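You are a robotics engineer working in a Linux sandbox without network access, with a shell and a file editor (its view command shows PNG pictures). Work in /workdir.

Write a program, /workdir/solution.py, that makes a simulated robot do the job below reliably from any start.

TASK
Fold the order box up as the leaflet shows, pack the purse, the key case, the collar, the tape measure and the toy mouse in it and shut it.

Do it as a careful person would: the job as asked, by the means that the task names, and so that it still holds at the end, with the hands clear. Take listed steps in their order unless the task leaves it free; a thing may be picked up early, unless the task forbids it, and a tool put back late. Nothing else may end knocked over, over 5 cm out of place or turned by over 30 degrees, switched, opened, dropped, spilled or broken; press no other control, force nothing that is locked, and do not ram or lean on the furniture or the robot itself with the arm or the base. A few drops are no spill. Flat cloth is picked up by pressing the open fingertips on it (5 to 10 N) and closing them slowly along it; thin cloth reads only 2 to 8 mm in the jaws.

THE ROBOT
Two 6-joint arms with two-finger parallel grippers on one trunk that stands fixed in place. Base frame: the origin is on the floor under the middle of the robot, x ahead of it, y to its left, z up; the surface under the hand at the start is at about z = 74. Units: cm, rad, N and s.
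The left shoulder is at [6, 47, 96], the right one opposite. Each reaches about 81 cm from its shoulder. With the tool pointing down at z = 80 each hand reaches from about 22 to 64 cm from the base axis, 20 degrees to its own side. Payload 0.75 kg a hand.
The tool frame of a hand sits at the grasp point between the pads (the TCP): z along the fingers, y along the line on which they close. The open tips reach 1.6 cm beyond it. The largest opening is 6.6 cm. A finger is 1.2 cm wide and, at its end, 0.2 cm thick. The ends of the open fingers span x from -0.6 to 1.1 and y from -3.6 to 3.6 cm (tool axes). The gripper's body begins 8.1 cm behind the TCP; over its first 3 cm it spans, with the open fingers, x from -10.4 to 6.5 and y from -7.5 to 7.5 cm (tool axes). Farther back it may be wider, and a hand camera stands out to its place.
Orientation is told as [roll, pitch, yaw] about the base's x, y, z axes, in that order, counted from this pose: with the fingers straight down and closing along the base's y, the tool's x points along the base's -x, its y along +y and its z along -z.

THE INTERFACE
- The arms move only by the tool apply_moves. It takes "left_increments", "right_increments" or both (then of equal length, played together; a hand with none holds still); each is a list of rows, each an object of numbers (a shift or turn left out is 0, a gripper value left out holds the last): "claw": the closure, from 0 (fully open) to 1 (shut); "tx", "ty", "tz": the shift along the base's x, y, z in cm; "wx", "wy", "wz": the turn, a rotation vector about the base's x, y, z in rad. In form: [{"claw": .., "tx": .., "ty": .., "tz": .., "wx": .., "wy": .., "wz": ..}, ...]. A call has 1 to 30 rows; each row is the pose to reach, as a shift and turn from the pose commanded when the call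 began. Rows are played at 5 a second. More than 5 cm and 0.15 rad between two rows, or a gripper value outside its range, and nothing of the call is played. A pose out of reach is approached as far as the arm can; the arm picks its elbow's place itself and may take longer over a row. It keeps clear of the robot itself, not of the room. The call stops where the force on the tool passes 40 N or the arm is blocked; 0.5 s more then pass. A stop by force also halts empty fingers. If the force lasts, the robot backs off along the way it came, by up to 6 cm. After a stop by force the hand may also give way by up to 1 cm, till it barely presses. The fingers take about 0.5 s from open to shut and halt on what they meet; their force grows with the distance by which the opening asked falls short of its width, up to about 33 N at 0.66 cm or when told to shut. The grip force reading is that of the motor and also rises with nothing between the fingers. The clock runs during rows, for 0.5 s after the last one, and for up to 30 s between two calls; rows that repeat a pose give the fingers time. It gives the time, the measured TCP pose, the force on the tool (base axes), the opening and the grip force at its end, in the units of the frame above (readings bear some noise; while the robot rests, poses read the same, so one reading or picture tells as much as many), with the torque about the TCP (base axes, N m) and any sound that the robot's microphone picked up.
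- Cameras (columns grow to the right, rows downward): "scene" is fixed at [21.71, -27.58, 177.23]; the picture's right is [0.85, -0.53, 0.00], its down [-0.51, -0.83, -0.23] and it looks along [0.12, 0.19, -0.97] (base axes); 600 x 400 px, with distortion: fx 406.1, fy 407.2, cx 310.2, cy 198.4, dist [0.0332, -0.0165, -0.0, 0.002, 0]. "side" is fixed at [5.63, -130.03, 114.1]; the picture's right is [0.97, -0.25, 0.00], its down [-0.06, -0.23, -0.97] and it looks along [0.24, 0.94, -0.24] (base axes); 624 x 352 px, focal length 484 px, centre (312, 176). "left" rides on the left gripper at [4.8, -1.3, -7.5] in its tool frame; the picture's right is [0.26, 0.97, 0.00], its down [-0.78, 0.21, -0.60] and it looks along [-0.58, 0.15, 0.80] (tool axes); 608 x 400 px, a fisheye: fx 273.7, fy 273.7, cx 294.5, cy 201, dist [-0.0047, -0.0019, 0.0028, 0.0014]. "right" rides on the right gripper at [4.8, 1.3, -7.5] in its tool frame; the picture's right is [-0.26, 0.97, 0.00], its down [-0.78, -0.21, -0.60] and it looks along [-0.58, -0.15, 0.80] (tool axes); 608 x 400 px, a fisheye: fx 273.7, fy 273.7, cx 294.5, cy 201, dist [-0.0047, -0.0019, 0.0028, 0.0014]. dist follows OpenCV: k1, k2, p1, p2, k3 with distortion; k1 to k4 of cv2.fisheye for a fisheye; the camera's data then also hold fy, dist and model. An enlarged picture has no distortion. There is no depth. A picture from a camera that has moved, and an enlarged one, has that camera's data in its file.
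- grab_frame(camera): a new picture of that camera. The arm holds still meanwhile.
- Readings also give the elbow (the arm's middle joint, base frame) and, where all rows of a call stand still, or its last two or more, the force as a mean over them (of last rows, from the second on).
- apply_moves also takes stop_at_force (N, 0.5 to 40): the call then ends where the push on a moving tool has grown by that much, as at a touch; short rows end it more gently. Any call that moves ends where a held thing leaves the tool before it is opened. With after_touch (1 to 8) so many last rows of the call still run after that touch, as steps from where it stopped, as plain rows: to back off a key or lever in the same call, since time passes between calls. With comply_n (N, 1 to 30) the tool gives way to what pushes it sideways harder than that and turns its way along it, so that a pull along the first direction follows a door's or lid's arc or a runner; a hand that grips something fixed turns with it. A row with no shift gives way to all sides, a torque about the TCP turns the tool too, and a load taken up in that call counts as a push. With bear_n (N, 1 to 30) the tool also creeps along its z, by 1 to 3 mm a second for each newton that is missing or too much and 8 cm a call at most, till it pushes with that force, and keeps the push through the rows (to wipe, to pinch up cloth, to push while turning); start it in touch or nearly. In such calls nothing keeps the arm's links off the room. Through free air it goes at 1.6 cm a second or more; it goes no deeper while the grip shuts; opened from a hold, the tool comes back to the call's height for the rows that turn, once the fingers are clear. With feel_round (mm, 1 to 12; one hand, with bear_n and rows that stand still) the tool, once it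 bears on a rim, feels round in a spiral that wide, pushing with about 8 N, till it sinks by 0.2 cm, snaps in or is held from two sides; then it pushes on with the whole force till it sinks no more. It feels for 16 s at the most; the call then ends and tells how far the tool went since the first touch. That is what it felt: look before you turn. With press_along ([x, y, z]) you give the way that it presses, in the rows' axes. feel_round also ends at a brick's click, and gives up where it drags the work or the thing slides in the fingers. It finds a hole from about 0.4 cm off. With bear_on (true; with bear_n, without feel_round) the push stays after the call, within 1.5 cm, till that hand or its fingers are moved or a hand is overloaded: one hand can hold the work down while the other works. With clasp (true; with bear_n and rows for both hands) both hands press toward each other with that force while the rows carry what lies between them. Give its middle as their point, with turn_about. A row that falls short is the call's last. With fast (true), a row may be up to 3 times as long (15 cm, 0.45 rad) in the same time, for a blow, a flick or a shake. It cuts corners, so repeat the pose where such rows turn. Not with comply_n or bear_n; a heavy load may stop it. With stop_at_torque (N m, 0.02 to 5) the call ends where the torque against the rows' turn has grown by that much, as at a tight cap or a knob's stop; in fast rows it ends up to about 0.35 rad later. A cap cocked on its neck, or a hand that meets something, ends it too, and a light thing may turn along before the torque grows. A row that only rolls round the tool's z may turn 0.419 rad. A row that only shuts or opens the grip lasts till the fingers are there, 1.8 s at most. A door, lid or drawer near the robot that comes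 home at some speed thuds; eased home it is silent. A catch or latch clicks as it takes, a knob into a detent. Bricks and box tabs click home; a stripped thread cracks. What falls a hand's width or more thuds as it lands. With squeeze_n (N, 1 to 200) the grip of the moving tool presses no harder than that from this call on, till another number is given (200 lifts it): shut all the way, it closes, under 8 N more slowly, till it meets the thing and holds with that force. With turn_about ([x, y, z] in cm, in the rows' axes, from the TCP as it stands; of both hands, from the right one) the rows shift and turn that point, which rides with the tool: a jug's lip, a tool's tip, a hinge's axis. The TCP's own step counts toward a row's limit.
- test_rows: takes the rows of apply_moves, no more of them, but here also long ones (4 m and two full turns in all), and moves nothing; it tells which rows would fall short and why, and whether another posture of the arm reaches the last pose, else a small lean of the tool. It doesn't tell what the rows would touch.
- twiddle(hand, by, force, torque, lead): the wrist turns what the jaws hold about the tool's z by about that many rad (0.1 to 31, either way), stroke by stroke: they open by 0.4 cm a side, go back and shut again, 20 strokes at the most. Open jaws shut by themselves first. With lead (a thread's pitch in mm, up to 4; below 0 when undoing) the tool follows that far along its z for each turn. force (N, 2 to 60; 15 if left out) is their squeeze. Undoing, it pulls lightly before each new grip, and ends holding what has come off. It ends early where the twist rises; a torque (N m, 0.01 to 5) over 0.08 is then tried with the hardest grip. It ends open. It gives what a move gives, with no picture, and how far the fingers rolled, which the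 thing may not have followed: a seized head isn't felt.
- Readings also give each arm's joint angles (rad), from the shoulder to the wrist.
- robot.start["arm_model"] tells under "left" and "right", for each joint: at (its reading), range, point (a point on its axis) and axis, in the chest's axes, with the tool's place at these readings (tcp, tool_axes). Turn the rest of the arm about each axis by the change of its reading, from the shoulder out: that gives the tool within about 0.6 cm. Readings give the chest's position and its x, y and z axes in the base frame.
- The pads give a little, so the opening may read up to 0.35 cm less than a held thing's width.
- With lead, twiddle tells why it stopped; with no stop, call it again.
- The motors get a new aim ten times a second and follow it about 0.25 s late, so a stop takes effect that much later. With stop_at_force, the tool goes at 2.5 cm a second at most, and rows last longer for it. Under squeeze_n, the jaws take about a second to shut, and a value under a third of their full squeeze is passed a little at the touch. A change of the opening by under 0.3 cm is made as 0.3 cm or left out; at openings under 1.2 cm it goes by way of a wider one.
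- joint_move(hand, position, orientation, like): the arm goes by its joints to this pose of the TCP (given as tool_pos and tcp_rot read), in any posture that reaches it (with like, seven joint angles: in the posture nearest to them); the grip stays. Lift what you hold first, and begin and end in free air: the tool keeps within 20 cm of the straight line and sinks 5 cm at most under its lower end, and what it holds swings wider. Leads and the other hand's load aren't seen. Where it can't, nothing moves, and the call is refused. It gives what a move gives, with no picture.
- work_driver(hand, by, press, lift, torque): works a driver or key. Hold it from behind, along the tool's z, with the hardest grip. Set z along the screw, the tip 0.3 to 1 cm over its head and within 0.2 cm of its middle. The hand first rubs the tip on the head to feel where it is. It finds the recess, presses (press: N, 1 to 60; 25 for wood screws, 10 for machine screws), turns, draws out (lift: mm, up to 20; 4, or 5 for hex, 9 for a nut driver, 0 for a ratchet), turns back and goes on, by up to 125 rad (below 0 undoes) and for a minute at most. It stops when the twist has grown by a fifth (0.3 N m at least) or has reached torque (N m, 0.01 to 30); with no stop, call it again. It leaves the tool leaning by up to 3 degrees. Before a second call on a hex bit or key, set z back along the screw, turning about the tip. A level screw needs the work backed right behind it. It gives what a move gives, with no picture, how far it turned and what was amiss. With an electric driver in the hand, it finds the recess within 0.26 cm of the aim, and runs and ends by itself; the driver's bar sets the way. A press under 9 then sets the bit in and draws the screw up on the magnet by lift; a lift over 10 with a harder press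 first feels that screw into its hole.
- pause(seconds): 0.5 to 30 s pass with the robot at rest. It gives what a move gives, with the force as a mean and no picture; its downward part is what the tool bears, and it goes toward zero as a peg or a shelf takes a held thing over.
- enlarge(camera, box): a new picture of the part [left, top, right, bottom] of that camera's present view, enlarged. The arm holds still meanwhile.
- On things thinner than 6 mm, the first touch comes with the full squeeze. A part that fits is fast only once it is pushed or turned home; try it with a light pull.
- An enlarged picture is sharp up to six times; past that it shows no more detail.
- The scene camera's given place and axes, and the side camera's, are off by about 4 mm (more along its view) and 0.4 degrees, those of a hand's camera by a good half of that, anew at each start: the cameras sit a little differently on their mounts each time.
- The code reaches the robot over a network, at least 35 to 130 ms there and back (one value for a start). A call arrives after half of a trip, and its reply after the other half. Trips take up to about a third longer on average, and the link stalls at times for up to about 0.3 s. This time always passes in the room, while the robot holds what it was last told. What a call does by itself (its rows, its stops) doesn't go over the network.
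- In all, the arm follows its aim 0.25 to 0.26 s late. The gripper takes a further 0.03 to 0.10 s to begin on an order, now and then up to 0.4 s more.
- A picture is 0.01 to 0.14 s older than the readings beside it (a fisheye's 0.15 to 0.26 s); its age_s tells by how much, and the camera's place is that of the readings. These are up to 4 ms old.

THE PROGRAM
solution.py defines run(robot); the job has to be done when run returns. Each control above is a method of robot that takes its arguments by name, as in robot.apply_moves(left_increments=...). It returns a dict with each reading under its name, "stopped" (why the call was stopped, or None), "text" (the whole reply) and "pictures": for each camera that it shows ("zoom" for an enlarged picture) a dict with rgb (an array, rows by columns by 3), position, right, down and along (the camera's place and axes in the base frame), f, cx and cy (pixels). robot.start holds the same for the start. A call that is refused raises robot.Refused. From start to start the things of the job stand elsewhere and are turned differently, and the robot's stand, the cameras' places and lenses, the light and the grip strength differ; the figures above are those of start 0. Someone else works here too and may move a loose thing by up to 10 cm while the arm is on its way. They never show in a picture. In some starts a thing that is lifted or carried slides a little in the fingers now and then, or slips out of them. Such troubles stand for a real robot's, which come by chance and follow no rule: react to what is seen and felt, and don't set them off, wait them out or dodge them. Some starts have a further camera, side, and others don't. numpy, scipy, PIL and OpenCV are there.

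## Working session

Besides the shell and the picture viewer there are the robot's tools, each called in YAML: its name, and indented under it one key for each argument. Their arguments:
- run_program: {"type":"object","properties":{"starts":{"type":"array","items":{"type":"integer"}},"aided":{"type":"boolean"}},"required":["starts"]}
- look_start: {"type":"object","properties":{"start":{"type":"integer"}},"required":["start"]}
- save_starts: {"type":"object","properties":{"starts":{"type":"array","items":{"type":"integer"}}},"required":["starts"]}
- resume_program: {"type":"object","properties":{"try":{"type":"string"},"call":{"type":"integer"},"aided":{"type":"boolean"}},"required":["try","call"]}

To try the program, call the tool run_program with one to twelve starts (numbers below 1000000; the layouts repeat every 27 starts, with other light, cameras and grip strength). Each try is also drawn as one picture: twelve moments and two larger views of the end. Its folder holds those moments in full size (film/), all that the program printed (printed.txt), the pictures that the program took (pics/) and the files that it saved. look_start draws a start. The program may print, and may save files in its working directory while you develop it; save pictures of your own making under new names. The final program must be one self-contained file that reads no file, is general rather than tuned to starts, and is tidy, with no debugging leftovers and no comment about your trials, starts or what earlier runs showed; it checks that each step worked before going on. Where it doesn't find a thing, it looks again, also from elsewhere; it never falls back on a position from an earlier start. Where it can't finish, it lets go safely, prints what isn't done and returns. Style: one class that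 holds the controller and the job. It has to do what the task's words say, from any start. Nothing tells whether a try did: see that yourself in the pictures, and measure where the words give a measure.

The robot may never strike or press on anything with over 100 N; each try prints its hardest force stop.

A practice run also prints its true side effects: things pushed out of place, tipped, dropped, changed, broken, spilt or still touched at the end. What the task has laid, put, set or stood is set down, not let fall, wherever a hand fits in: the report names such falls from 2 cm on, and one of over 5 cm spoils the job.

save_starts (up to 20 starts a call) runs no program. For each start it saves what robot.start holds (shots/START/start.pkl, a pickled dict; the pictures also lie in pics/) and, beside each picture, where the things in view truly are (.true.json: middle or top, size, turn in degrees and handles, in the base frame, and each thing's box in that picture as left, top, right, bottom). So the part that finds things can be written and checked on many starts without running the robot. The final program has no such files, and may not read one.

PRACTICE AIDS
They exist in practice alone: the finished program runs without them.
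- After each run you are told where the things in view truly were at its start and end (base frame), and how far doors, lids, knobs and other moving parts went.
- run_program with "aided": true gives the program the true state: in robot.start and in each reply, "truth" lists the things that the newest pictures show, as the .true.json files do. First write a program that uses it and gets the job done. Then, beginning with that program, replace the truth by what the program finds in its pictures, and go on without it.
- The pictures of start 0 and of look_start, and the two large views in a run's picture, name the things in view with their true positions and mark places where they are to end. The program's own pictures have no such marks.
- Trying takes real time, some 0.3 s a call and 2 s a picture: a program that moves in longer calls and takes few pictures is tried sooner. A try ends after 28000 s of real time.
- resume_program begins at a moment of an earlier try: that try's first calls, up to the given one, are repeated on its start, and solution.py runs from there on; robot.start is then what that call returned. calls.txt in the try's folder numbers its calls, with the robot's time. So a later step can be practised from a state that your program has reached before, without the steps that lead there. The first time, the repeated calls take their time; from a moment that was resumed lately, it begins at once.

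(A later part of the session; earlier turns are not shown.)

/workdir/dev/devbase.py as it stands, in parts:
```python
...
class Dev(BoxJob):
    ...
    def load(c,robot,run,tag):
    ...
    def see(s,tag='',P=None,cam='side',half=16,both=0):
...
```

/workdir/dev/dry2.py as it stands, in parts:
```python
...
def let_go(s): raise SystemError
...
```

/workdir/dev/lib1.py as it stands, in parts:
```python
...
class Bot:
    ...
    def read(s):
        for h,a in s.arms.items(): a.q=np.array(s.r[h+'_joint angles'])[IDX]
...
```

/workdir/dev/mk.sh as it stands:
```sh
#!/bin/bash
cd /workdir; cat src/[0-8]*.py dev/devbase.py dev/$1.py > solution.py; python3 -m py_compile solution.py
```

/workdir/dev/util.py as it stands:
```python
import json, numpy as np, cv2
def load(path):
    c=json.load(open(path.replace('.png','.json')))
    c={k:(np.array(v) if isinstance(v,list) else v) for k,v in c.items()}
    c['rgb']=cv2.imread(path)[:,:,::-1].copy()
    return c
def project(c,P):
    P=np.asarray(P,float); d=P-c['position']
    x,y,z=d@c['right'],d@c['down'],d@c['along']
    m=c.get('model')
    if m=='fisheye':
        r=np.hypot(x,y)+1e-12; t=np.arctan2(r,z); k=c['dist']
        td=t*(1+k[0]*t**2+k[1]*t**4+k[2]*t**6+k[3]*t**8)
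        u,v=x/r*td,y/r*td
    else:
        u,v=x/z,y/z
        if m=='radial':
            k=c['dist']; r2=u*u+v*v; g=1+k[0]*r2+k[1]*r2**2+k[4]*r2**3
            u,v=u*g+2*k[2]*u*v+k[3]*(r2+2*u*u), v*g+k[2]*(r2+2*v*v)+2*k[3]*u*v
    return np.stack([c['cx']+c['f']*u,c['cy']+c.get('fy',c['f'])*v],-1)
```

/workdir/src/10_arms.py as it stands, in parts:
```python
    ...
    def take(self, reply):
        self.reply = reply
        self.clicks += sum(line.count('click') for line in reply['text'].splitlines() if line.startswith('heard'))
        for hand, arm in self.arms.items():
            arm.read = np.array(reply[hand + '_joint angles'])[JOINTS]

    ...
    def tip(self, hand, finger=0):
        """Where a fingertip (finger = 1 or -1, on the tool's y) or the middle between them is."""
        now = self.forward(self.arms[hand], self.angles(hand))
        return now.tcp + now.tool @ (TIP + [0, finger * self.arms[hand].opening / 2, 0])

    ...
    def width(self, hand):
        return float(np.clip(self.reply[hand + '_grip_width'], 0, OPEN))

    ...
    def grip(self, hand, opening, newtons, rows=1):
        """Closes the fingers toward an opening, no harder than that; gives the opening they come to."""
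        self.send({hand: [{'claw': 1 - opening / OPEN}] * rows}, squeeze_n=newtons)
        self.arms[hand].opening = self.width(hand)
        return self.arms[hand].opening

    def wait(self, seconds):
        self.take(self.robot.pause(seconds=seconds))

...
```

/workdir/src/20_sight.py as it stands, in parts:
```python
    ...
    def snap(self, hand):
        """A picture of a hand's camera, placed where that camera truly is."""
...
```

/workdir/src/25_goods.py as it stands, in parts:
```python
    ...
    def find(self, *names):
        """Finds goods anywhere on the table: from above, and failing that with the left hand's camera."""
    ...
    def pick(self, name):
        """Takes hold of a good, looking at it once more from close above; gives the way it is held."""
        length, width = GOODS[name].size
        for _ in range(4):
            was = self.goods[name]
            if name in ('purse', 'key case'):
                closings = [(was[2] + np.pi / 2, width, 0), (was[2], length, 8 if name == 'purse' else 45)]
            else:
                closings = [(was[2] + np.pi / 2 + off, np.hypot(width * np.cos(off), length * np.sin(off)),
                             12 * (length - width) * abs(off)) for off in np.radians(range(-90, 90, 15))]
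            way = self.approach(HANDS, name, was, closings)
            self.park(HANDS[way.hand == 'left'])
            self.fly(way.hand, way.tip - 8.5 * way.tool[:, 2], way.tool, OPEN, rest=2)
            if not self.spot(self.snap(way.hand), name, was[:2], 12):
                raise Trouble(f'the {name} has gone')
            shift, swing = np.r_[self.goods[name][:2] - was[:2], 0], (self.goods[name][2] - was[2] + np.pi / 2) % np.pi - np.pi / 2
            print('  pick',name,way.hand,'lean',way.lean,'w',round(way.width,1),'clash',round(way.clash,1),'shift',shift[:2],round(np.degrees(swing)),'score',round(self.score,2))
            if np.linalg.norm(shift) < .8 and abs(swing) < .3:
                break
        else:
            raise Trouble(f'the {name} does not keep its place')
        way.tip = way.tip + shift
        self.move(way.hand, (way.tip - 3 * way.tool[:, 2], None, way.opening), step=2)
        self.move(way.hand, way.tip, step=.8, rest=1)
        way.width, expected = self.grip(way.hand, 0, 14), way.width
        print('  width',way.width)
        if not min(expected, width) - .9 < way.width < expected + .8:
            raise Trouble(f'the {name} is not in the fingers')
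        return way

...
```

resume_program:
  try: "081_start8"
  call: 158
  aided: true

```text
start 8: the program ran to its end; ended at 360 s after 70 calls; force stops 0; side effects: none; picture: runs/084_start8/film.png
truly, at the start (base frame, cm): order box middle [35.6, -26.8, 74.1], turned -149.0 degrees; purse middle [24.8, 12.1, 74.9], turned 122.0 degrees; order box inside top [35.6, -26.9, 74.2], turned -149.0 degrees; key case middle [36.4, 0.9, 74.9], turned 31.0 degrees; collar middle [25.7, 2.5, 74.8], turned -122.0 degrees; tape measure middle [50.7, 11.5, 74.8], turned 25.0 degrees; toy mouse middle [38.0, 12.0, 74.9], turned 65.0 degrees; brass e type middle [36.8, 20.0, 75.1], turned -90.0 degrees; brass paw type middle [28.8, 20.0, 75.1], turned -90.0 degrees; brass s type middle [44.8, 20.0, 75.1], turned -90.0 degrees; brass h type middle [28.8, 25.5, 75.1], turned -90.0 degrees; order box wall top middle [28.4, -14.7, 74.1], turned to -0.0 degrees (shut 90.0, open 0.0); order box front wall middle [29.9, -17.2, 74.1], turned to -0.0 degrees (shut 90.0, open 0.0); order box inner wall middle [26.9, -12.2, 74.1], turned to -0.0 degrees (shut 90.0, open 0.0); order box left front ear middle [40.0, -11.2, 74.1], turned to -0.0 degrees (shut 90.0, open 0.0); order box left side middle [45.7, -20.8, 74.1], turned to -0.0 degrees (shut 90.0, open 0.0)
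truly, at the end (base frame, cm): order box middle [44.9, -12.9, 74.1], turned -179.0 degrees; purse middle [50.4, 26.1, 74.9], turned 121.0 degrees; order box inside top [44.9, -13.0, 74.2], turned -179.0 degrees; key case middle [51.4, 37.0, 74.9], turned 30.0 degrees; collar middle [34.8, 40.1, 74.8], turned -117.0 degrees; tape measure middle [42.2, 25.3, 74.8], turned 29.0 degrees; toy mouse middle [35.8, 27.4, 74.9], turned 54.0 degrees; order box lid middle [45.4, -34.8, 74.1], turned to 0.1 degrees (shut 90.0, open 0.0); order box right lid wing middle [34.5, -35.4, 74.1], turned to 0.4 degrees (shut 90.0, open 0.0); order box lid flap middle [45.6, -45.2, 74.1], turned to 0.3 degrees (shut 90.0, open 0.0); order box back wall middle [45.1, -24.0, 74.1], turned to -0.1 degrees (shut 90.0, open 0.0); order box right back ear middle [33.5, -24.2, 74.8], turned to 0.1 degrees (shut 90.0, open 0.0); order box left lid wing middle [56.3, -35.0, 74.1], turned to 0.6 degrees (shut 90.0, open 0.0); order box left back ear middle [56.9, -23.7, 74.1], turned to 0.0 degrees (shut 90.0, open 0.0); order box right side middle [33.2, -13.1, 74.8], turned to 14.5 degrees (shut 90.0, open 0.0); end stop middle [28.8, 43.2, 74.7], turned -90.0 degrees
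truly, parts that move: order box wall top turns from 90 (shut) to 0 (open) degrees: -0 at the start, -0.2 to 8.4 on the way, 0.4 at the end; order box front wall turns from 90 (shut) to 0 (open) degrees: -0 at the start, -0.2 to 0.4 on the way, 0 at the end; order box inner wall turns from 90 (shut) to 0 (open) degrees: -0 at the start, -0.1 to 32.8 on the way, 12 at the end; order box left front ear turns from 90 (shut) to 0 (open) degrees: -0 at the start, -0 to 0.3 on the way, 0.3 at the end; order box left side turns from 90 (shut) to 0 (open) degrees: -0 at the start, -0 to 0.2 on the way, 0.2 at the end; order box right back ear turns from 90 (shut) to 0 (open) degrees: 0 at the start, 0 to 0.1 on the way, 0.1 at the end; order box right lid wing turns from 90 (shut) to 0 (open) degrees: 0 at the start, -0.2 to 0.4 on the way, 0.4 at the end; order box right side turns from 90 (shut) to 0 (open) degrees: -0 at the start, -0 to 36.7 on the way, 14.5 at the end
look 165 t319 [ 45.22 -13.03   0.46] err [-0.08 -0.05] -0.5 q347/347
  down tw -0.21 [0.2] O -14.07 -0.12 I -8.32 0.19 w 5.78 g 0.0 F 4
  drag tw -0.28 [0.2] O -12.77 0.13 I -7.04 0.52 w 5.78 g 0.1 F 9
  lv 2.4 tw 0.24 [-0.2] O -12.76 -0.00 I -7.01 0.23 w 5.80 g 0.5 F 22
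  lv 2.1 tw 0.21 [-0.2] O -12.77 0.03 I -7.02 0.25 w 5.83 g 1.8 F 21
  lv 1.8 tw 0.20 [-0.2] O -12.77 -0.00 I -7.02 0.18 w 5.82 g 0.9 F 21
  lv 1.5 tw 0.18 [-0.2] O -12.79 -0.00 I -7.04 0.13 w 5.80 g 1.0 F 20
  lv 1.2 tw 0.26 [-0.2] O -12.79 -0.02 I -7.04 0.08 w 5.82 g 1.0 F 24
  lv 0.9 tw 0.15 [-0.2] O -12.79 -0.00 I -7.05 0.09 w 5.82 g 1.4 F 22
  lv 0.6 tw 0.20 [-0.2] O -12.75 0.01 I -7.00 0.07 w 5.82 g 1.4 F 20
  lv 0.3 tw 0.21 [-0.2] O -12.76 0.03 I -7.01 0.06 w 5.82 g 1.5 F 21
  lv -0.0 tw 0.02 [-0.1] O -12.79 0.01 I -7.04 0.02 w 5.82 g 1.1 F 21
  lv -0.3 tw -0.53 [0.0] O -12.75 0.03 I -7.00 0.02 w 5.80 g 1.3 F 20
  first  [0.1] O -11.86 0.17 I -7.21 -0.01 w 4.53 g 0.1 F 17
  back   [0.2] O -12.25 0.11 I -7.15 0.07 w 5.16 g 0.5 F 12
  bite   [0.2] O -11.74 0.06 I -7.42 0.01 w 4.32 g 0.1 F 18
  -1.3 tw -0.65 [0.2] O -11.69 0.16 I -7.38 0.04 w 4.33 g 0.0 F 18
  -2.8 tw -0.57 [0.2] O -11.68 0.25 I -7.37 0.00 w 4.32 g 0.1 F 19
  -4.3 tw -0.62 [0.2] O -11.64 0.41 I -7.33 0.06 w 4.32 g 0.0 F 19
  -6.3 tw -0.58 [0.2] O -11.63 0.53 I -7.34 0.04 w 4.30 g 0.1 F 19
  -7.0 tw -0.62 [0.2] O -11.65 0.59 I -7.37 0.04 w 4.32 g 0.1 F 19
  -10.0 tw -0.60 [0.2] O -11.60 0.81 I -7.34 0.06 w 4.29 g 0.2 F 20
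  -13.0 tw -0.58 [0.2] O -11.49 1.06 I -7.28 0.09 w 4.28 g 0.0 F 20
  -16.0 tw -0.59 [0.2] O -11.51 1.24 I -7.36 0.04 w 4.24 g 0.0 F 21
  -19.0 tw -0.56 [0.2] O -11.41 1.47 I -7.33 0.07 w 4.20 g 0.1 F 23
  -22.0 tw -0.58 [0.2] O -11.33 1.65 I -7.31 0.05 w 4.20 g 0.1 F 24
  -25.0 tw -0.49 [0.2] O -11.23 1.85 I -7.30 0.05 w 4.17 g 0.1 F 25
  -28.0 tw -0.49 [0.3] O -11.09 2.08 I -7.28 0.05 w 4.12 g 0.1 F 26
  -31.0 tw -0.47 [0.3] O -10.96 2.27 I -7.24 0.07 w 4.12 g 0.1 F 26
  crack 1 [-0.3   5.8   4.65  4.32  4.12] g 0.1 F 26.0 dt 20
```

resume_program:
  try: "081_start4"
  call: 167
  aided: true

```text
start 4: the program ran to its end; ended at 376 s after 49 calls; force stops 0; side effects: none; picture: runs/085_start4/film.png
truly, at the start (base frame, cm): order box middle [42.6, -7.2, 74.1], turned 177.0 degrees; purse middle [69.6, 16.9, 74.9], turned -94.0 degrees; order box inside top [42.6, -7.3, 74.2], turned 177.0 degrees; key case middle [57.1, 29.5, 74.9], turned 137.0 degrees; collar middle [30.9, 17.4, 74.8], turned 144.0 degrees; tape measure middle [48.4, 18.5, 74.8], turned -140.0 degrees; toy mouse middle [58.8, 14.4, 74.9], turned -17.0 degrees; brass paw type middle [33.8, 30.0, 75.1], turned -90.0 degrees; brass e type middle [41.8, 30.0, 75.1], turned -90.0 degrees; brass h type middle [33.8, 35.5, 75.1], turned -90.0 degrees; brass s type middle [49.8, 30.0, 75.1], turned -90.0 degrees; order box right side middle [30.8, -6.6, 74.1], turned to 0.0 degrees (shut 90.0, open 0.0); thumb nut middle [33.8, 44.0, 74.8], turned -90.0 degrees; order box right front ear middle [31.4, 4.5, 74.1], turned to -0.0 degrees (shut 90.0, open 0.0); order box front wall middle [43.2, 4.0, 74.1], turned to -0.0 degrees (shut 90.0, open 0.0); order box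 wall top middle [43.3, 6.9, 74.1], turned to -0.0 degrees (shut 90.0, open 0.0)
truly, at the end (base frame, cm): order box middle [37.6, -13.1, 74.1], turned 179.0 degrees; purse middle [69.6, 16.9, 74.9], turned -94.0 degrees; order box inside top [37.6, -13.2, 74.2], turned 179.0 degrees; key case middle [57.1, 29.5, 74.9], turned 137.0 degrees; collar middle [30.9, 17.4, 74.8], turned 144.0 degrees; tape measure middle [48.4, 18.5, 74.8], turned -140.0 degrees; toy mouse middle [41.2, 19.9, 74.9], turned -9.0 degrees; order box lid middle [37.0, -35.1, 74.1], turned to 0.1 degrees (shut 90.0, open 0.0); order box left lid wing middle [47.8, -35.8, 74.5], turned to 9.4 degrees (shut 90.0, open 0.0); order box lid flap middle [36.7, -45.5, 74.1], turned to 0.6 degrees (shut 90.0, open 0.0); order box back wall middle [37.3, -24.3, 74.1], turned to -0.2 degrees (shut 90.0, open 0.0); order box left back ear middle [49.0, -24.5, 74.7], turned to 0.1 degrees (shut 90.0, open 0.0); order box right lid wing middle [26.2, -35.2, 74.6], turned to 14.3 degrees (shut 90.0, open 0.0); order box right back ear middle [25.6, -23.9, 74.8], turned to 0.0 degrees (shut 90.0, open 0.0); order box left side middle [49.3, -13.4, 74.7], turned to 12.8 degrees (shut 90.0, open 0.0); thumb nut middle [33.8, 44.0, 74.8], turned -90.0 degrees
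truly, parts that move: order box right side turns from 90 (shut) to 0 (open) degrees: 0 at the start, 0 to 35.9 on the way, 14 at the end; order box right front ear turns from 90 (shut) to 0 (open) degrees: -0 at the start, -0 to 0.2 on the way, 0.1 at the end; order box front wall turns from 90 (shut) to 0 (open) degrees: -0 at the start, -0.2 to 0.3 on the way, 0.3 at the end; order box wall top turns from 90 (shut) to 0 (open) degrees: -0 at the start, -0.3 to 11.4 on the way, 0.4 at the end; order box lid flap turns from 90 (shut) to 0 (open) degrees: 0 at the start, 0 to 0.8 on the way, 0.6 at the end; order box inner wall turns from 90 (shut) to 0 (open) degrees: -0 at the start, -0.2 to 30.8 on the way, 10.6 at the end; order box left front ear turns from 90 (shut) to 0 (open) degrees: -0 at the start, -0 to 0.4 on the way, 0.3 at the end; order box left side turns from 90 (shut) to 0 (open) degrees: 0 at the start, 0 to 34.4 on the way, 12.8 at the end
  down tw -0.07 [0.5] O 13.99 -0.07 I 8.25 0.28 w 5.82 g 0.0 F 8
  drag tw 0.03 [0.2] O 12.74 -0.01 I 7.01 0.39 w 5.85 g 0.1 F 13
  lv 2.4 tw 0.06 [0.2] O 12.66 0.02 I 6.91 0.28 w 5.71 g 2.6 F 18
  lv 2.1 tw 0.09 [0.2] O 12.67 -0.01 I 6.93 0.23 w 5.68 g 1.8 F 17
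  lv 1.8 tw 0.07 [0.2] O 12.66 -0.00 I 6.92 0.22 w 5.70 g 2.2 F 17
  lv 1.5 tw -0.48 [0.2] O 12.58 -0.03 I 6.83 0.15 w 5.67 g 1.5 F 17
  first  [2.2] O 12.38 0.13 I 6.81 0.15 w 5.56 g 5.8 F 16
  back   [1.4] O 12.73 -0.14 I 6.71 0.09 w 5.98 g 0.0 F 24
  bite   [1.5] O 12.51 -0.08 I 7.21 0.11 w 5.31 g 10.7 F 20
  0.5 tw -0.52 [3.4] O 12.08 0.09 I 6.77 0.14 w 4.61 g 5.1 F 14
  -1.0 tw -0.50 [4.7] O 12.19 0.24 I 6.88 0.15 w 4.61 g 4.3 F 15
  -2.5 tw -0.51 [6.3] O 12.11 0.33 I 6.81 0.12 w 4.59 g 5.1 F 16
  -4.5 tw -0.51 [8.3] O 12.11 0.52 I 6.82 0.13 w 4.59 g 4.8 F 15
  -7.0 tw -0.51 [10.6] O 12.05 0.75 I 6.77 0.14 w 4.59 g 5.8 F 16
  -10.0 tw -0.48 [13.6] O 11.95 1.00 I 6.71 0.13 w 4.58 g 4.1 F 16
  -13.0 tw -0.43 [16.6] O 11.90 1.34 I 6.72 0.18 w 4.56 g 4.0 F 16
  -16.0 tw -0.46 [19.8] O 11.79 1.55 I 6.68 0.12 w 4.56 g 4.3 F 16
  -19.0 tw -0.46 [22.5] O 11.70 1.82 I 6.67 0.14 w 4.56 g 3.6 F 15
  -22.0 tw -0.28 [25.7] O 11.52 2.05 I 6.58 0.10 w 4.55 g 3.6 F 11
  -25.0 tw -0.40 [28.5] O 11.46 2.33 I 6.63 0.13 w 4.55 g 3.9 F 13
  -28.0 tw -0.32 [31.4] O 11.31 2.53 I 6.60 0.07 w 4.54 g 3.1 F 10
  crack 0 [1.5  5.67 5.57 5.31 4.54] g 3.1 F 10.0 dt 26
```

```bash
cd /workdir; for s in 19 4 3 16 2 24 25; do echo "== $s"; grep -B3 'TROUBLE' runs/081_start$s/log.txt | grep -v '^--\|^SAVED\|^look' | cut -c1-130 | head -24; done
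```

```text
== 19
  pick toy mouse right lean -29 w 2.7 clash 0.0 shift [-1.   -0.25] 0 score 0.89
  pick toy mouse right lean -34 w 2.5 clash 0.0 shift [0.   0.12] 0 score 0.84
  width 0.0
  TROUBLE the toy mouse is not in the fingers
  pick toy mouse right lean 34 w 2.7 clash 0.0 shift [-0.12 -0.38] 0 score 0.85
  width 0.0
  TROUBLE the toy mouse is not in the fingers
  pick toy mouse left lean -39 w 3.1 clash 0.0 shift [-0.12  0.25] -12 score 0.79
  width 0.0
  TROUBLE the toy mouse is not in the fingers
  TROUBLE no hand reaches the toy mouse at [64.  0.]
  TROUBLE no hand reaches the toy mouse at [64.  0.]
  TROUBLE no hand reaches the toy mouse at [64.  0.]
  TROUBLE no hand reaches the toy mouse at [64.  0.]
  TROUBLE no hand reaches the toy mouse at [64.  0.]
== 4
  put key case [43.1  1.9] lean 0 clash 0.0 lift 6.6
  lies [ 0.   -0.25] score 0.86
  pick purse left lean -34 w 5.0 clash 0.0 shift [0.5 0. ] -3 score 0.69
  TROUBLE the left hand does not reach [69.5 17.4 76.4]
  pick purse left lean -34 w 5.0 clash 0.0 shift [0.5 0. ] -3 score 0.71
  TROUBLE the left hand does not reach [69.5 17.4 76.4]
  pick purse left lean -34 w 5.0 clash 0.0 shift [0.62 0.  ] -3 score 0.7
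  TROUBLE the left hand does not reach [69.7 17.4 76.4]
  pick purse left lean -34 w 5.0 clash 0.0 shift [ 0.75 -0.12] -3 score 0.69
  TROUBLE the left hand does not reach [69.4 17.4 77. ]
  pick purse left lean -34 w 5.0 clash 0.0 shift [0.5 0. ] -3 score 0.71
  TROUBLE the left hand does not reach [69.5 17.4 76.4]
  pick purse left lean -34 w 5.0 clash 0.0 shift [0.75 0.  ] -3 score 0.69
  TROUBLE the left hand does not reach [69.4 17.5 77. ]
  pick purse left lean -34 w 5.0 clash 0.0 shift [0.5 0. ] -3 score 0.71
  TROUBLE the left hand does not reach [69.5 17.4 76.4]
  pick purse left lean -34 w 5.0 clash 0.0 shift [0.62 0.  ] -3 score 0.7
  TROUBLE the left hand does not reach [69.7 17.4 76.4]
== 3
  pick toy mouse left lean 0 w 3.1 clash 0.0 shift [0.12 0.12] 3 score 0.78
  width 0.0
  TROUBLE the toy mouse is not in the fingers
  pick toy mouse left lean -23 w 2.5 clash 8.8 shift [7.38 9.5 ] -48 score 0.62
  pick toy mouse left lean 0 w 2.5 clash 4.6 shift [-7.62  2.62] -72 score 0.72
  pick toy mouse left lean 0 w 2.5 clash 0.0 shift [-3.25 -6.38] 30 score 0.65
  TROUBLE the toy mouse does not keep its place
  pick toy mouse left lean -23 w 2.7 clash 8.9 shift [8.   9.75] -33 score 0.61
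  pick toy mouse left lean 0 w 2.7 clash 4.8 shift [-2.25 -4.88] 18 score 0.66
  pick toy mouse left lean -16 w 3.1 clash 5.7 shift [-7.   -5.38] 15 score 0.72
  TROUBLE the toy mouse does not keep its place
  pick toy mouse left lean -16 w 4.3 clash 5.4 shift [-7.12 -5.25] 75 score 0.71
  pick toy mouse left lean -23 w 2.7 clash 8.8 shift [8.   9.88] -39 score 0.64
  pick toy mouse left lean 0 w 2.5 clash 4.6 shift [-7.38  2.62] -18 score 0.69
  TROUBLE the toy mouse has gone
  pick toy mouse left lean -16 w 4.3 clash 5.4 shift [-6.88 -5.38] 75 score 0.73
  pick toy mouse left lean -23 w 2.7 clash 8.9 shift [7.88 9.88] -33 score 0.6
  pick toy mouse left lean 0 w 2.7 clash 4.6 shift [-6.75  3.75] -27 score 0.68
  TROUBLE the toy mouse has gone
  pick toy mouse left lean -16 w 4.3 clash 5.4 shift [-6.62 -5.25] -90 score 0.66
  pick toy mouse left lean -23 w 2.5 clash 8.8 shift [-6.62 -5.88] 0 score 0.65
  TROUBLE the toy mouse has gone
== 16
== start_creases
NOTE 72 ["left hand out of reach, approached as far as the arm can: row 2 (row 2: the arm can't take that pose from this posture; 
  TROUBLE a move was stopped: out of reach
== 2
  lies [-0.25  0.25] score 0.86
  pick toy mouse left lean 8 w 2.5 clash 0.0 shift [0.38 0.12] -15 score 0.75
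  width 0.0
  TROUBLE the toy mouse is not in the fingers
== 24
  pick toy mouse left lean 0 w 2.5 clash 0.0 shift [-0.12  0.  ] 0 score 0.82
  width 0.0
  TROUBLE the toy mouse is not in the fingers
== 25
  pick toy mouse left lean -29 w 2.5 clash 0.0 shift [0.12 0.  ] 6 score 0.62
  width 2.55
  put toy mouse [53.5 20. ] lean -29 clash 0.0 lift 3.0
  TROUBLE the toy mouse is not where it was put
```

```bash
cd /workdir; cat dev/lay.py | head -40; ls shots | tr '\n' ' '
```

```text
import json,glob,numpy as np,cv2,sys
sys.path.insert(0,'dev')
from util import *
tiles=[]
for s in range(27):
    T={}
    for f in glob.glob(f'shots/{s}/pics/*.true.json'):
        j=json.load(open(f))
        for t in (j if isinstance(j,list) else j.get('things',[])): T[t['name']]=t
    c=load(f'shots/{s}/pics/000_scene.png')
    k=2.6; ys=np.arange(55,-70,-1/k); xs=np.arange(85,10,-1/k)
    P=np.stack(np.broadcast_arrays(xs[:,None],ys[None,:],74.),-1); uv=project(c,P).astype('f4')
    im=cv2.remap(c['rgb'][:,:,::-1],uv[...,0],uv[...,1],cv2.INTER_LINEAR)
    px=lambda p:(int((55-p[1])*k),int((85-p[0])*k))
    for n,col in (('purse',(255,0,0)),('key case',(0,255,0)),('collar',(0,0,255)),('tape measure',(0,255,255)),('toy mouse',(255,0,255))):
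        if n in T: cv2.circle(im,px(T[n]['centre']),8,col,1)
    cv2.drawMarker(im,px((38,0)),(0,0,255),cv2.MARKER_CROSS,10)
    cv2.putText(im,str(s),(3,14),0,0.5,(0,0,255),2); tiles.append(im)
tiles+= [tiles[0]*0]*3
cv2.imwrite('dev/v.png',np.vstack([np.hstack(tiles[i:i+5]) for i in range(0,30,5)]))
0 1 10 11 12 13 14 15 16 17 18 19 2 20 21 22 23 24 25 26 3 4 5 6 7 8 9 
```

```bash
cd /workdir; grep -n 'mouse\|^==' runs/081_start3/log.txt | head -8 | cut -c1-120; grep -n 'mouse\|^==' runs/081_start3/log.txt | tail -8 | cut -c1-120; grep 'NOTE 72' runs/081_start16/log.txt; grep -h 'mouse' runs/081_start{2,24,25}/log.txt | cut -c1-120; python3 - <<'E'
import json,glob
for s in range(27):
    T={}
    for f in glob.glob(f'/workdir/shots/{s}/pics/*.true.json'):
        j=json.load(open(f))
        for t in (j if isinstance(j,list) else j.get('things',[])): T[t['name']]=t
    print(s,' '.join(f"{n[:2]}({T[n]['centre'][0]:.0f},{T[n]['centre'][1]:.0f})" for n in ('order box','purse','key case','collar','tape measure','toy mouse') if n in T), T['toy mouse'].get('size') if s==0 else '')
E
```

```text
1:== prepare
5:== clear_room
20:== start_creases
73:== raise_sides
84:== turn_ears
98:== lock_front
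109:== ready_lid
124:== raise_back
153:  pick toy mouse left lean 0 w 2.7 clash 4.6 shift [-6.75  3.75] -27 score 0.68
154:  TROUBLE the toy mouse has gone
155:  pick toy mouse left lean -16 w 4.3 clash 5.4 shift [-6.62 -5.25] -90 score 0.66
156:  pick toy mouse left lean -23 w 2.5 clash 8.8 shift [-6.62 -5.88] 0 score 0.65
157:  TROUBLE the toy mouse has gone
158:  pick toy mouse left lean 0 w 2.5 clash 0.0 shift [0. 0.] 0 score 0.79
160:  put toy mouse [38.6  4.9] lean 0 clash 0.0 lift 6.6
180:== close
NOTE 72 ["left hand out of reach, approached as far as the arm can: row 2 (row 2: the arm can't take that pose from this posture; short by 0.7 cm and 0.017 rad)"]
  pick toy mouse left lean 8 w 2.5 clash 0.0 shift [0.38 0.12] -15 score 0.75
  TROUBLE the toy mouse is not in the fingers
  pick toy mouse left lean 0 w 2.5 clash 1.2 shift [0.12 0.  ] 0 score 0.81
  put toy mouse [35.5 21.5] lean 0 clash 0.0 lift 3.5
  pick toy mouse left lean 0 w 2.5 clash 0.7 shift [0. 0.] -3 score 0.87
  put toy mouse [38.8  5.4] lean 0 clash 0.0 lift 6.6
  pick toy mouse left lean 0 w 2.5 clash 0.0 shift [0. 0.] 6 score 0.83
  put toy mouse [42. 20.] lean 0 clash 0.0 lift 3.5
  pick toy mouse left lean 0 w 2.5 clash 0.0 shift [-0.12  0.  ] 0 score 0.82
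  TROUBLE the toy mouse is not in the fingers
  pick toy mouse left lean 0 w 2.5 clash 0.0 shift [ 0.25 -0.25] -3 score 0.82
  put toy mouse [38.5  5.3] lean 0 clash 0.0 lift 6.6
  pick toy mouse left lean -29 w 2.5 clash 0.0 shift [0.12 0.  ] 6 score 0.62
  put toy mouse [53.5 20. ] lean -29 clash 0.0 lift 3.0
  TROUBLE the toy mouse is not where it was put
0 or(34,-15) pu(46,8) ke(56,12) co(28,8) ta(31,16) to(38,20) [4.7, 2.7, 1.9]
1 or(42,-14) pu(40,24) ke(37,15) co(45,12) ta(70,20) to(56,14) 
2 or(31,-14) pu(33,10) ke(53,7) co(34,2) ta(57,-8) to(24,9) 
3 or(45,-16) pu(25,-1) ke(36,5) co(41,20) ta(42,12) to(52,22) 
4 or(43,-7) pu(70,17) ke(57,30) co(31,17) ta(48,18) to(59,14) 
5 or(41,-21) pu(60,11) ke(42,9) co(50,8) ta(31,8) to(54,1) 
6 or(42,-2) pu(38,24) ke(46,27) co(23,27) ta(54,28) to(54,21) 
7 or(34,-17) pu(34,13) ke(61,8) co(27,1) ta(26,10) to(51,9) 
8 or(36,-27) pu(25,12) ke(36,1) co(26,2) ta(51,12) to(38,12) 
9 or(33,-17) pu(42,8) ke(43,18) co(25,20) ta(57,13) to(57,1) 
10 or(40,-11) pu(47,8) ke(23,7) co(26,15) ta(38,15) to(49,20) 
11 or(42,-13) pu(30,19) ke(60,8) co(40,13) ta(29,8) to(52,15) 
12 or(48,-12) pu(40,25) ke(35,14) co(28,19) ta(56,26) to(49,19) 
13 or(38,-12) pu(38,15) ke(50,14) co(24,8) ta(25,15) to(64,8) 
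14 or(48,-17) pu(39,18) ke(46,14) co(32,21) ta(60,24) to(61,13) 
15 or(39,-14) pu(28,26) ke(49,28) co(57,14) ta(47,20) to(34,12) 
16 or(35,6) pu(32,28) ke(53,26) co(24,28) ta(46,24) to(66,20) 
17 or(37,-12) pu(53,22) ke(41,24) co(30,17) ta(48,13) to(58,12) 
18 or(38,-15) pu(31,18) ke(41,12) co(22,25) ta(50,14) to(64,17) 
19 or(40,-16) pu(62,9) ke(37,10) co(24,5) ta(52,10) to(60,-6) 
20 or(45,0) pu(52,27) ke(37,24) co(26,13) ta(24,-6) to(65,21) 
21 or(43,-12) pu(49,18) ke(39,12) co(32,19) ta(57,23) to(62,15) 
22 or(38,-3) pu(36,19) ke(57,24) co(28,17) ta(61,9) to(43,18) 
23 or(45,-2) pu(49,27) ke(33,24) co(25,25) ta(40,26) to(58,17) 
24 or(36,-14) pu(33,19) ke(51,19) co(35,11) ta(42,13) to(52,12) 
25 or(50,-17) pu(44,19) ke(64,17) co(34,2) ta(51,10) to(62,9) 
26 or(35,-14) pu(28,17) ke(68,16) co(28,9) ta(39,16) to(61,23) 
```

```bash
cd /workdir; ls runs/081_start3/pics/*.png | xargs -n1 basename | sort -n | tr '\n' ' ' | cut -c1-1500; echo; ls runs/081_start19/pics/*.png | xargs -n1 basename | sort -n | tr '\n' ' '
```

```text
000_left.png 000_right.png 000_scene.png 000_side.png 005_scene.png 006_zoom.png 009_left.png 011_left.png 014_left.png 016_left.png 019_left.png 021_left.png 024_zoom.png 025_scene.png 026_zoom.png 028_right.png 031_right.png 033_right.png 036_right.png 038_right.png 041_right.png 044_zoom.png 045_scene.png 046_zoom.png 047_zoom.png 050_left.png 063_left.png 065_left.png 078_left.png 080_left.png 093_left.png 095_zoom.png 104_zoom.png 113_zoom.png 135_right.png 137_zoom.png 146_zoom.png 166_right.png 168_zoom.png 176_zoom.png 201_right.png 203_zoom.png 221_right.png 223_zoom.png 231_zoom.png 252_right.png 254_zoom.png 262_zoom.png 282_right.png 284_zoom.png 305_right.png 307_zoom.png 314_zoom.png 322_zoom.png 341_right.png 343_zoom.png 351_zoom.png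 358_zoom.png 376_right.png 378_zoom.png 386_zoom.png 403_right.png 405_zoom.png 412_zoom.png 424_right.png 426_zoom.png 434_right.png 436_zoom.png 444_right.png 446_zoom.png 453_right.png 456_zoom.png 468_left.png 470_zoom.png 478_left.png 480_zoom.png 500_left.png 502_zoom.png 515_left.png 517_zoom.png 526_zoom.png 537_right.png 539_zoom.png 546_right.png 548_zoom.png 555_right.png 557_zoom.png 572_right.png 574_zoom.png 581_right.png 583_zoom.png 586_zoom.png 588_left.png 595_zoom.png 597_left.png 599_left.png 601_left.png 603_left.png 607_zoom.png 610_left.png 612_left.png 614_left.png 616_left.png 619_zoom.png 621_left.png 623_left.png 625_left.png 627_left.png 630_zoom.png 632_left.png 634_left.png 636_left.png 638_left.png 6

000_left.png 000_right.png 000_scene.png 000_side.png 005_scene.png 006_zoom.png 009_left.png 011_left.png 014_left.png 016_left.png 019_left.png 021_left.png 024_zoom.png 025_scene.png 026_zoom.png 028_right.png 031_right.png 033_right.png 036_right.png 039_right.png 041_right.png 044_zoom.png 045_scene.png 046_zoom.png 047_zoom.png 049_left.png 062_left.png 065_left.png 077_left.png 080_left.png 092_left.png 094_left.png 106_left.png 110_right.png 112_right.png 121_zoom.png 122_zoom.png 125_right.png 135_zoom.png 136_zoom.png 138_left.png 146_zoom.png 147_zoom.png 148_zoom.png 149_zoom.png 150_zoom.png 151_zoom.png 152_zoom.png 153_zoom.png 154_zoom.png 155_zoom.png 156_zoom.png 157_zoom.png 
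```

```bash
cd /workdir; python3 dev/mont.py runs/081_start3 3 0.95 pics/588_left.png pics/595_zoom.png pics/597_left.png pics/599_left.png pics/601_left.png pics/603_left.png ../081_start19/pics/112_right.png ../081_start19/pics/125_right.png ../081_start19/pics/138_left.png; grep -A12 '== pack' runs/081_start3/log.txt | cut -c1-130; sed -n '/^ *58[6-9]\|^ *59[0-6]/p' runs/081_start3/calls.txt | cut -c1-200 | head
```

```text
runs/081_start3 9
== pack
look 528 t1188 [38.59  4.91  0.97] err [ 0.2  -0.98] -0.0 q422/475
  pick toy mouse left lean 0 w 3.1 clash 0.0 shift [0.12 0.12] 3 score 0.78
  width 0.0
  TROUBLE the toy mouse is not in the fingers
  pick toy mouse left lean -16 w 4.3 clash 5.4 shift [-6.62 -5.25] -90 score 0.65
  pick toy mouse left lean -23 w 2.5 clash 8.8 shift [7.38 9.5 ] -48 score 0.62
  pick toy mouse left lean 0 w 2.5 clash 4.6 shift [-7.62  2.62] -72 score 0.72
  pick toy mouse left lean 0 w 2.5 clash 0.0 shift [-3.25 -6.38] 30 score 0.65
  TROUBLE the toy mouse does not keep its place
  pick toy mouse left lean -16 w 4.3 clash 5.4 shift [-6.88 -5.38] 75 score 0.72
  pick toy mouse left lean -23 w 2.7 clash 8.9 shift [8.   9.75] -33 score 0.61
  pick toy mouse left lean 0 w 2.7 clash 4.8 shift [-2.25 -4.88] 18 score 0.66
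586 1298.1 s grab_frame
587 1301.2 s apply_moves
588 1301.3 s grab_frame
589 1302.2 s apply_moves
590 1303.5 s apply_moves
591 1309.1 s apply_moves
592 1309.2 s enlarge
593 1313.5 s apply_moves
594 1313.6 s grab_frame
595 1315.1 s apply_moves
```

View /workdir/dev/v.png

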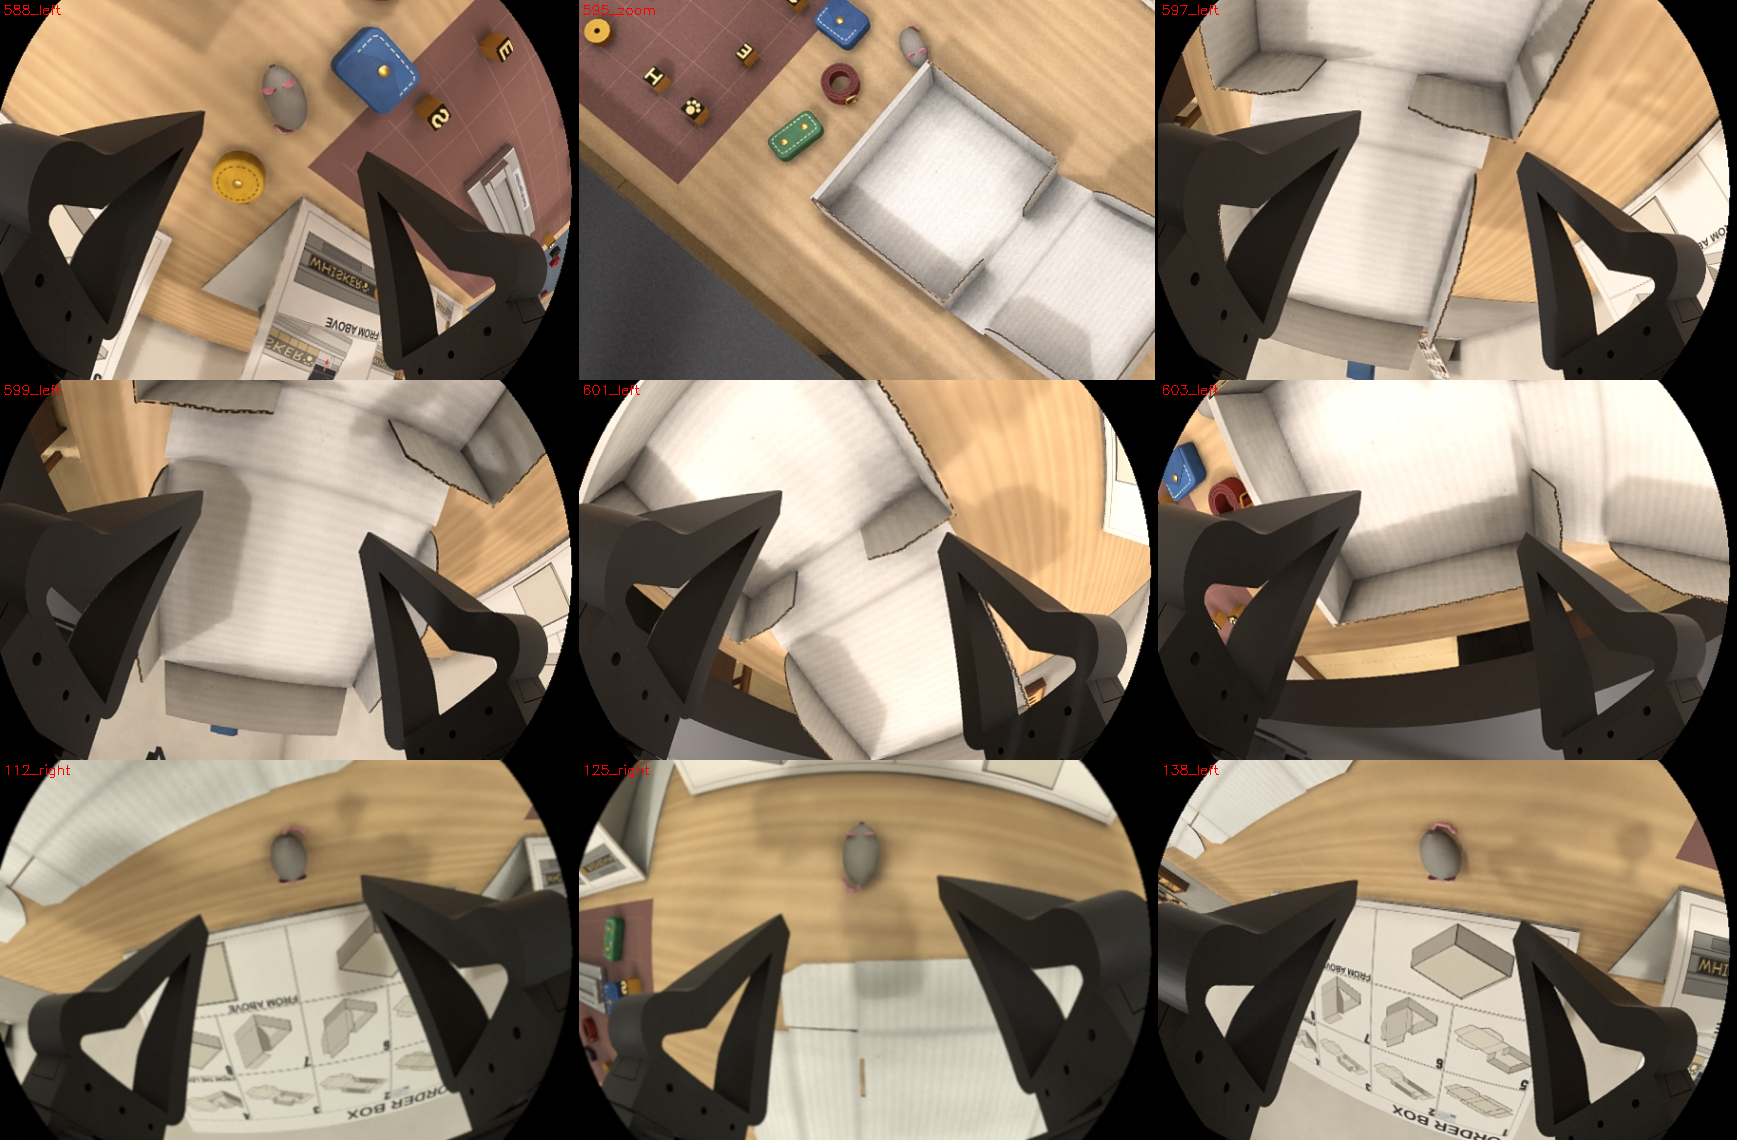

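```bash
cd /workdir; grep SAVED runs/081_start19/log.txt; python3 - <<'E'
s=open('src/25_goods.py').read()
s=s.replace("""        way.width, expected = self.grip(way.hand, 0, 14), way.width
""","""        self.watch(name,way,'down')
        way.width, expected = self.grip(way.hand, 0, 14), way.width
        self.watch(name,way,'shut')
""")
open('src/25_goods.py','w').write(s)
E
cat >> dev/devbase.py <<'E'
def _watch(s,name,way,tag):
    if not getattr(s,'verbose',0): return
    s.wait(.6); s.snap(way.hand); s.see(tag,way.tip,half=5); t=s.robot.truth[name]
    print('   ',tag,'true',t['centre'],t.get('yaw'),'est',s.goods[name],'tip',s.tip(way.hand),'aim',way.tip,'w',s.width(way.hand))
Dev.watch=_watch
E
cat > dev/x8.py <<'E'
def run(robot):
    j=Dev.load(robot,'081_start19','prepare'); j.take(robot.start); j.verbose=1
    print(j.box,j.robot.truth['order box']['centre'])
    for k in range(2):
        try: j.pick('toy mouse'); j.let_go()
        except Trouble as e: print(e); j.let_go()
        j.find('toy mouse')
E
dev/mk.sh x8
```

```text
SAVED prepare call 38 t 63.2
```

resume_program:
  try: "081_start19"
  call: 38
  aided: true

```text
start 19: the program ran to its end; ended at 106 s after 28 calls; force stops 0; side effects: none; picture: runs/086_start19/film.png
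truly, at the start (base frame, cm): order box middle [40.3, -15.5, 74.1], turned -176.0 degrees; purse middle [61.7, 9.2, 74.9], turned 176.0 degrees; order box inside top [40.3, -15.6, 74.2], turned -176.0 degrees; key case middle [37.3, 10.4, 74.9], turned -8.0 degrees; collar middle [24.5, 4.7, 74.8], turned -133.0 degrees; tape measure middle [51.9, 10.2, 74.8], turned 99.0 degrees; toy mouse middle [60.1, -6.5, 74.9], turned -5.0 degrees; order box front wall middle [39.6, -4.4, 74.1], turned to -0.0 degrees (shut 90.0, open 0.0); order box right side middle [28.5, -16.3, 74.1], turned to 0.0 degrees (shut 90.0, open 0.0); order box wall top middle [39.4, -1.4, 74.1], turned to -0.0 degrees (shut 90.0, open 0.0); order box left side middle [52.1, -14.7, 74.1], turned to 0.0 degrees (shut 90.0, open 0.0); order box back wall middle [41.1, -26.7, 74.1], turned to -0.0 degrees (shut 90.0, open 0.0); order box right front ear middle [27.8, -5.2, 74.1], turned to -0.0 degrees (shut 90.0, open 0.0); brass paw type middle [33.8, 20.0, 75.1], turned -90.0 degrees; order box inner wall middle [39.2, 1.4, 74.1], turned to -0.0 degrees (shut 90.0, open 0.0); order box left front ear middle [51.3, -3.6, 74.1], turned to -0.0 degrees (shut 90.0, open 0.0)
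truly, at the end (base frame, cm): order box middle [40.3, -15.5, 74.1], turned -176.0 degrees; purse middle [61.7, 9.2, 74.9], turned 176.0 degrees; order box inside top [40.3, -15.6, 74.2], turned -176.0 degrees; key case middle [37.3, 10.4, 74.9], turned -8.0 degrees; collar middle [24.5, 4.7, 74.8], turned -133.0 degrees; tape measure middle [51.9, 10.2, 74.8], turned 99.0 degrees; toy mouse middle [61.5, -6.5, 74.9], turned 0.0 degrees; end stop middle [33.8, 43.2, 74.7], turned -90.0 degrees; thumb nut middle [33.8, 34.0, 74.8], turned -90.0 degrees; order box right lid wing middle [30.9, -38.5, 74.1], turned to 0.0 degrees (shut 90.0, open 0.0); oil bottle middle [27.3, -73.3, 77.9], turned -90.0 degrees; order box lid flap middle [42.5, -47.8, 74.1], turned to 0.0 degrees (shut 90.0, open 0.0); brass h type middle [33.8, 25.5, 75.1], turned -90.0 degrees; type holder middle [47.8, 39.5, 76.0], turned -90.0 degrees; order box lid middle [41.8, -37.4, 74.1], turned to 0.0 degrees (shut 90.0, open 0.0); order box right back ear middle [29.3, -27.4, 74.1], turned to 0.0 degrees (shut 90.0, open 0.0)
truly, parts that move: order box front wall turns from 90 (shut) to 0 (open) degrees: -0 at the start, -0 to -0 on the way, -0 at the end; order box right side turns from 90 (shut) to 0 (open) degrees: 0 at the start, 0 to 0 on the way, 0 at the end; order box wall top turns from 90 (shut) to 0 (open) degrees: -0 at the start, -0 to -0 on the way, -0 at the end; order box left side turns from 90 (shut) to 0 (open) degrees: 0 at the start, 0 to 0 on the way, 0 at the end; order box back wall turns from 90 (shut) to 0 (open) degrees: -0 at the start, -0 to -0 on the way, -0 at the end; order box right front ear turns from 90 (shut) to 0 (open) degrees: -0 at the start, -0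 to -0 on the way, -0 at the end; order box inner wall turns from 90 (shut) to 0 (open) degrees: -0 at the start, -0 to -0 on the way, -0 at the end; order box left front ear turns from 90 (shut) to 0 (open) degrees: -0 at the start, -0 to -0 on the way, -0 at the end
[ 40.84 -15.14   0.07] [40.3, -15.5, 74.1]
  pick toy mouse right lean -29 w 2.7 clash 0.0 shift [-0.88 -0.12] 0 score 0.9
  pick toy mouse right lean -34 w 2.5 clash 0.0 shift [-0.25  0.  ] 0 score 0.85
down [40.3, -15.5, 74.1] 4 0  
    down true [60.1, -6.5, 74.9] -5.0 est [59.38 -6.12  0.  ] tip [59.52 -6.16 74.65] aim [59.55 -6.12 74.76] w 4.52
shut [40.3, -15.5, 74.1] 4 0  
    shut true [61.5, -6.5, 74.9] 0.0 est [59.38 -6.12  0.  ] tip [59.58 -6.12 74.72] aim [59.55 -6.12 74.76] w 0.0
  width 1.33
the toy mouse is not in the fingers
  pick toy mouse right lean -34 w 2.7 clash 0.0 shift [-0.88 -0.25] 0 score 0.86
  pick toy mouse right lean -39 w 2.5 clash 0.0 shift [0.   0.25] 0 score 0.87
the right hand does not reach [60.2 -6.  76.2]
```

```bash
cd /workdir; python3 dev/mont.py runs/086_start19 3 0.95 0:6
```

```text
runs/086_start19 6
```

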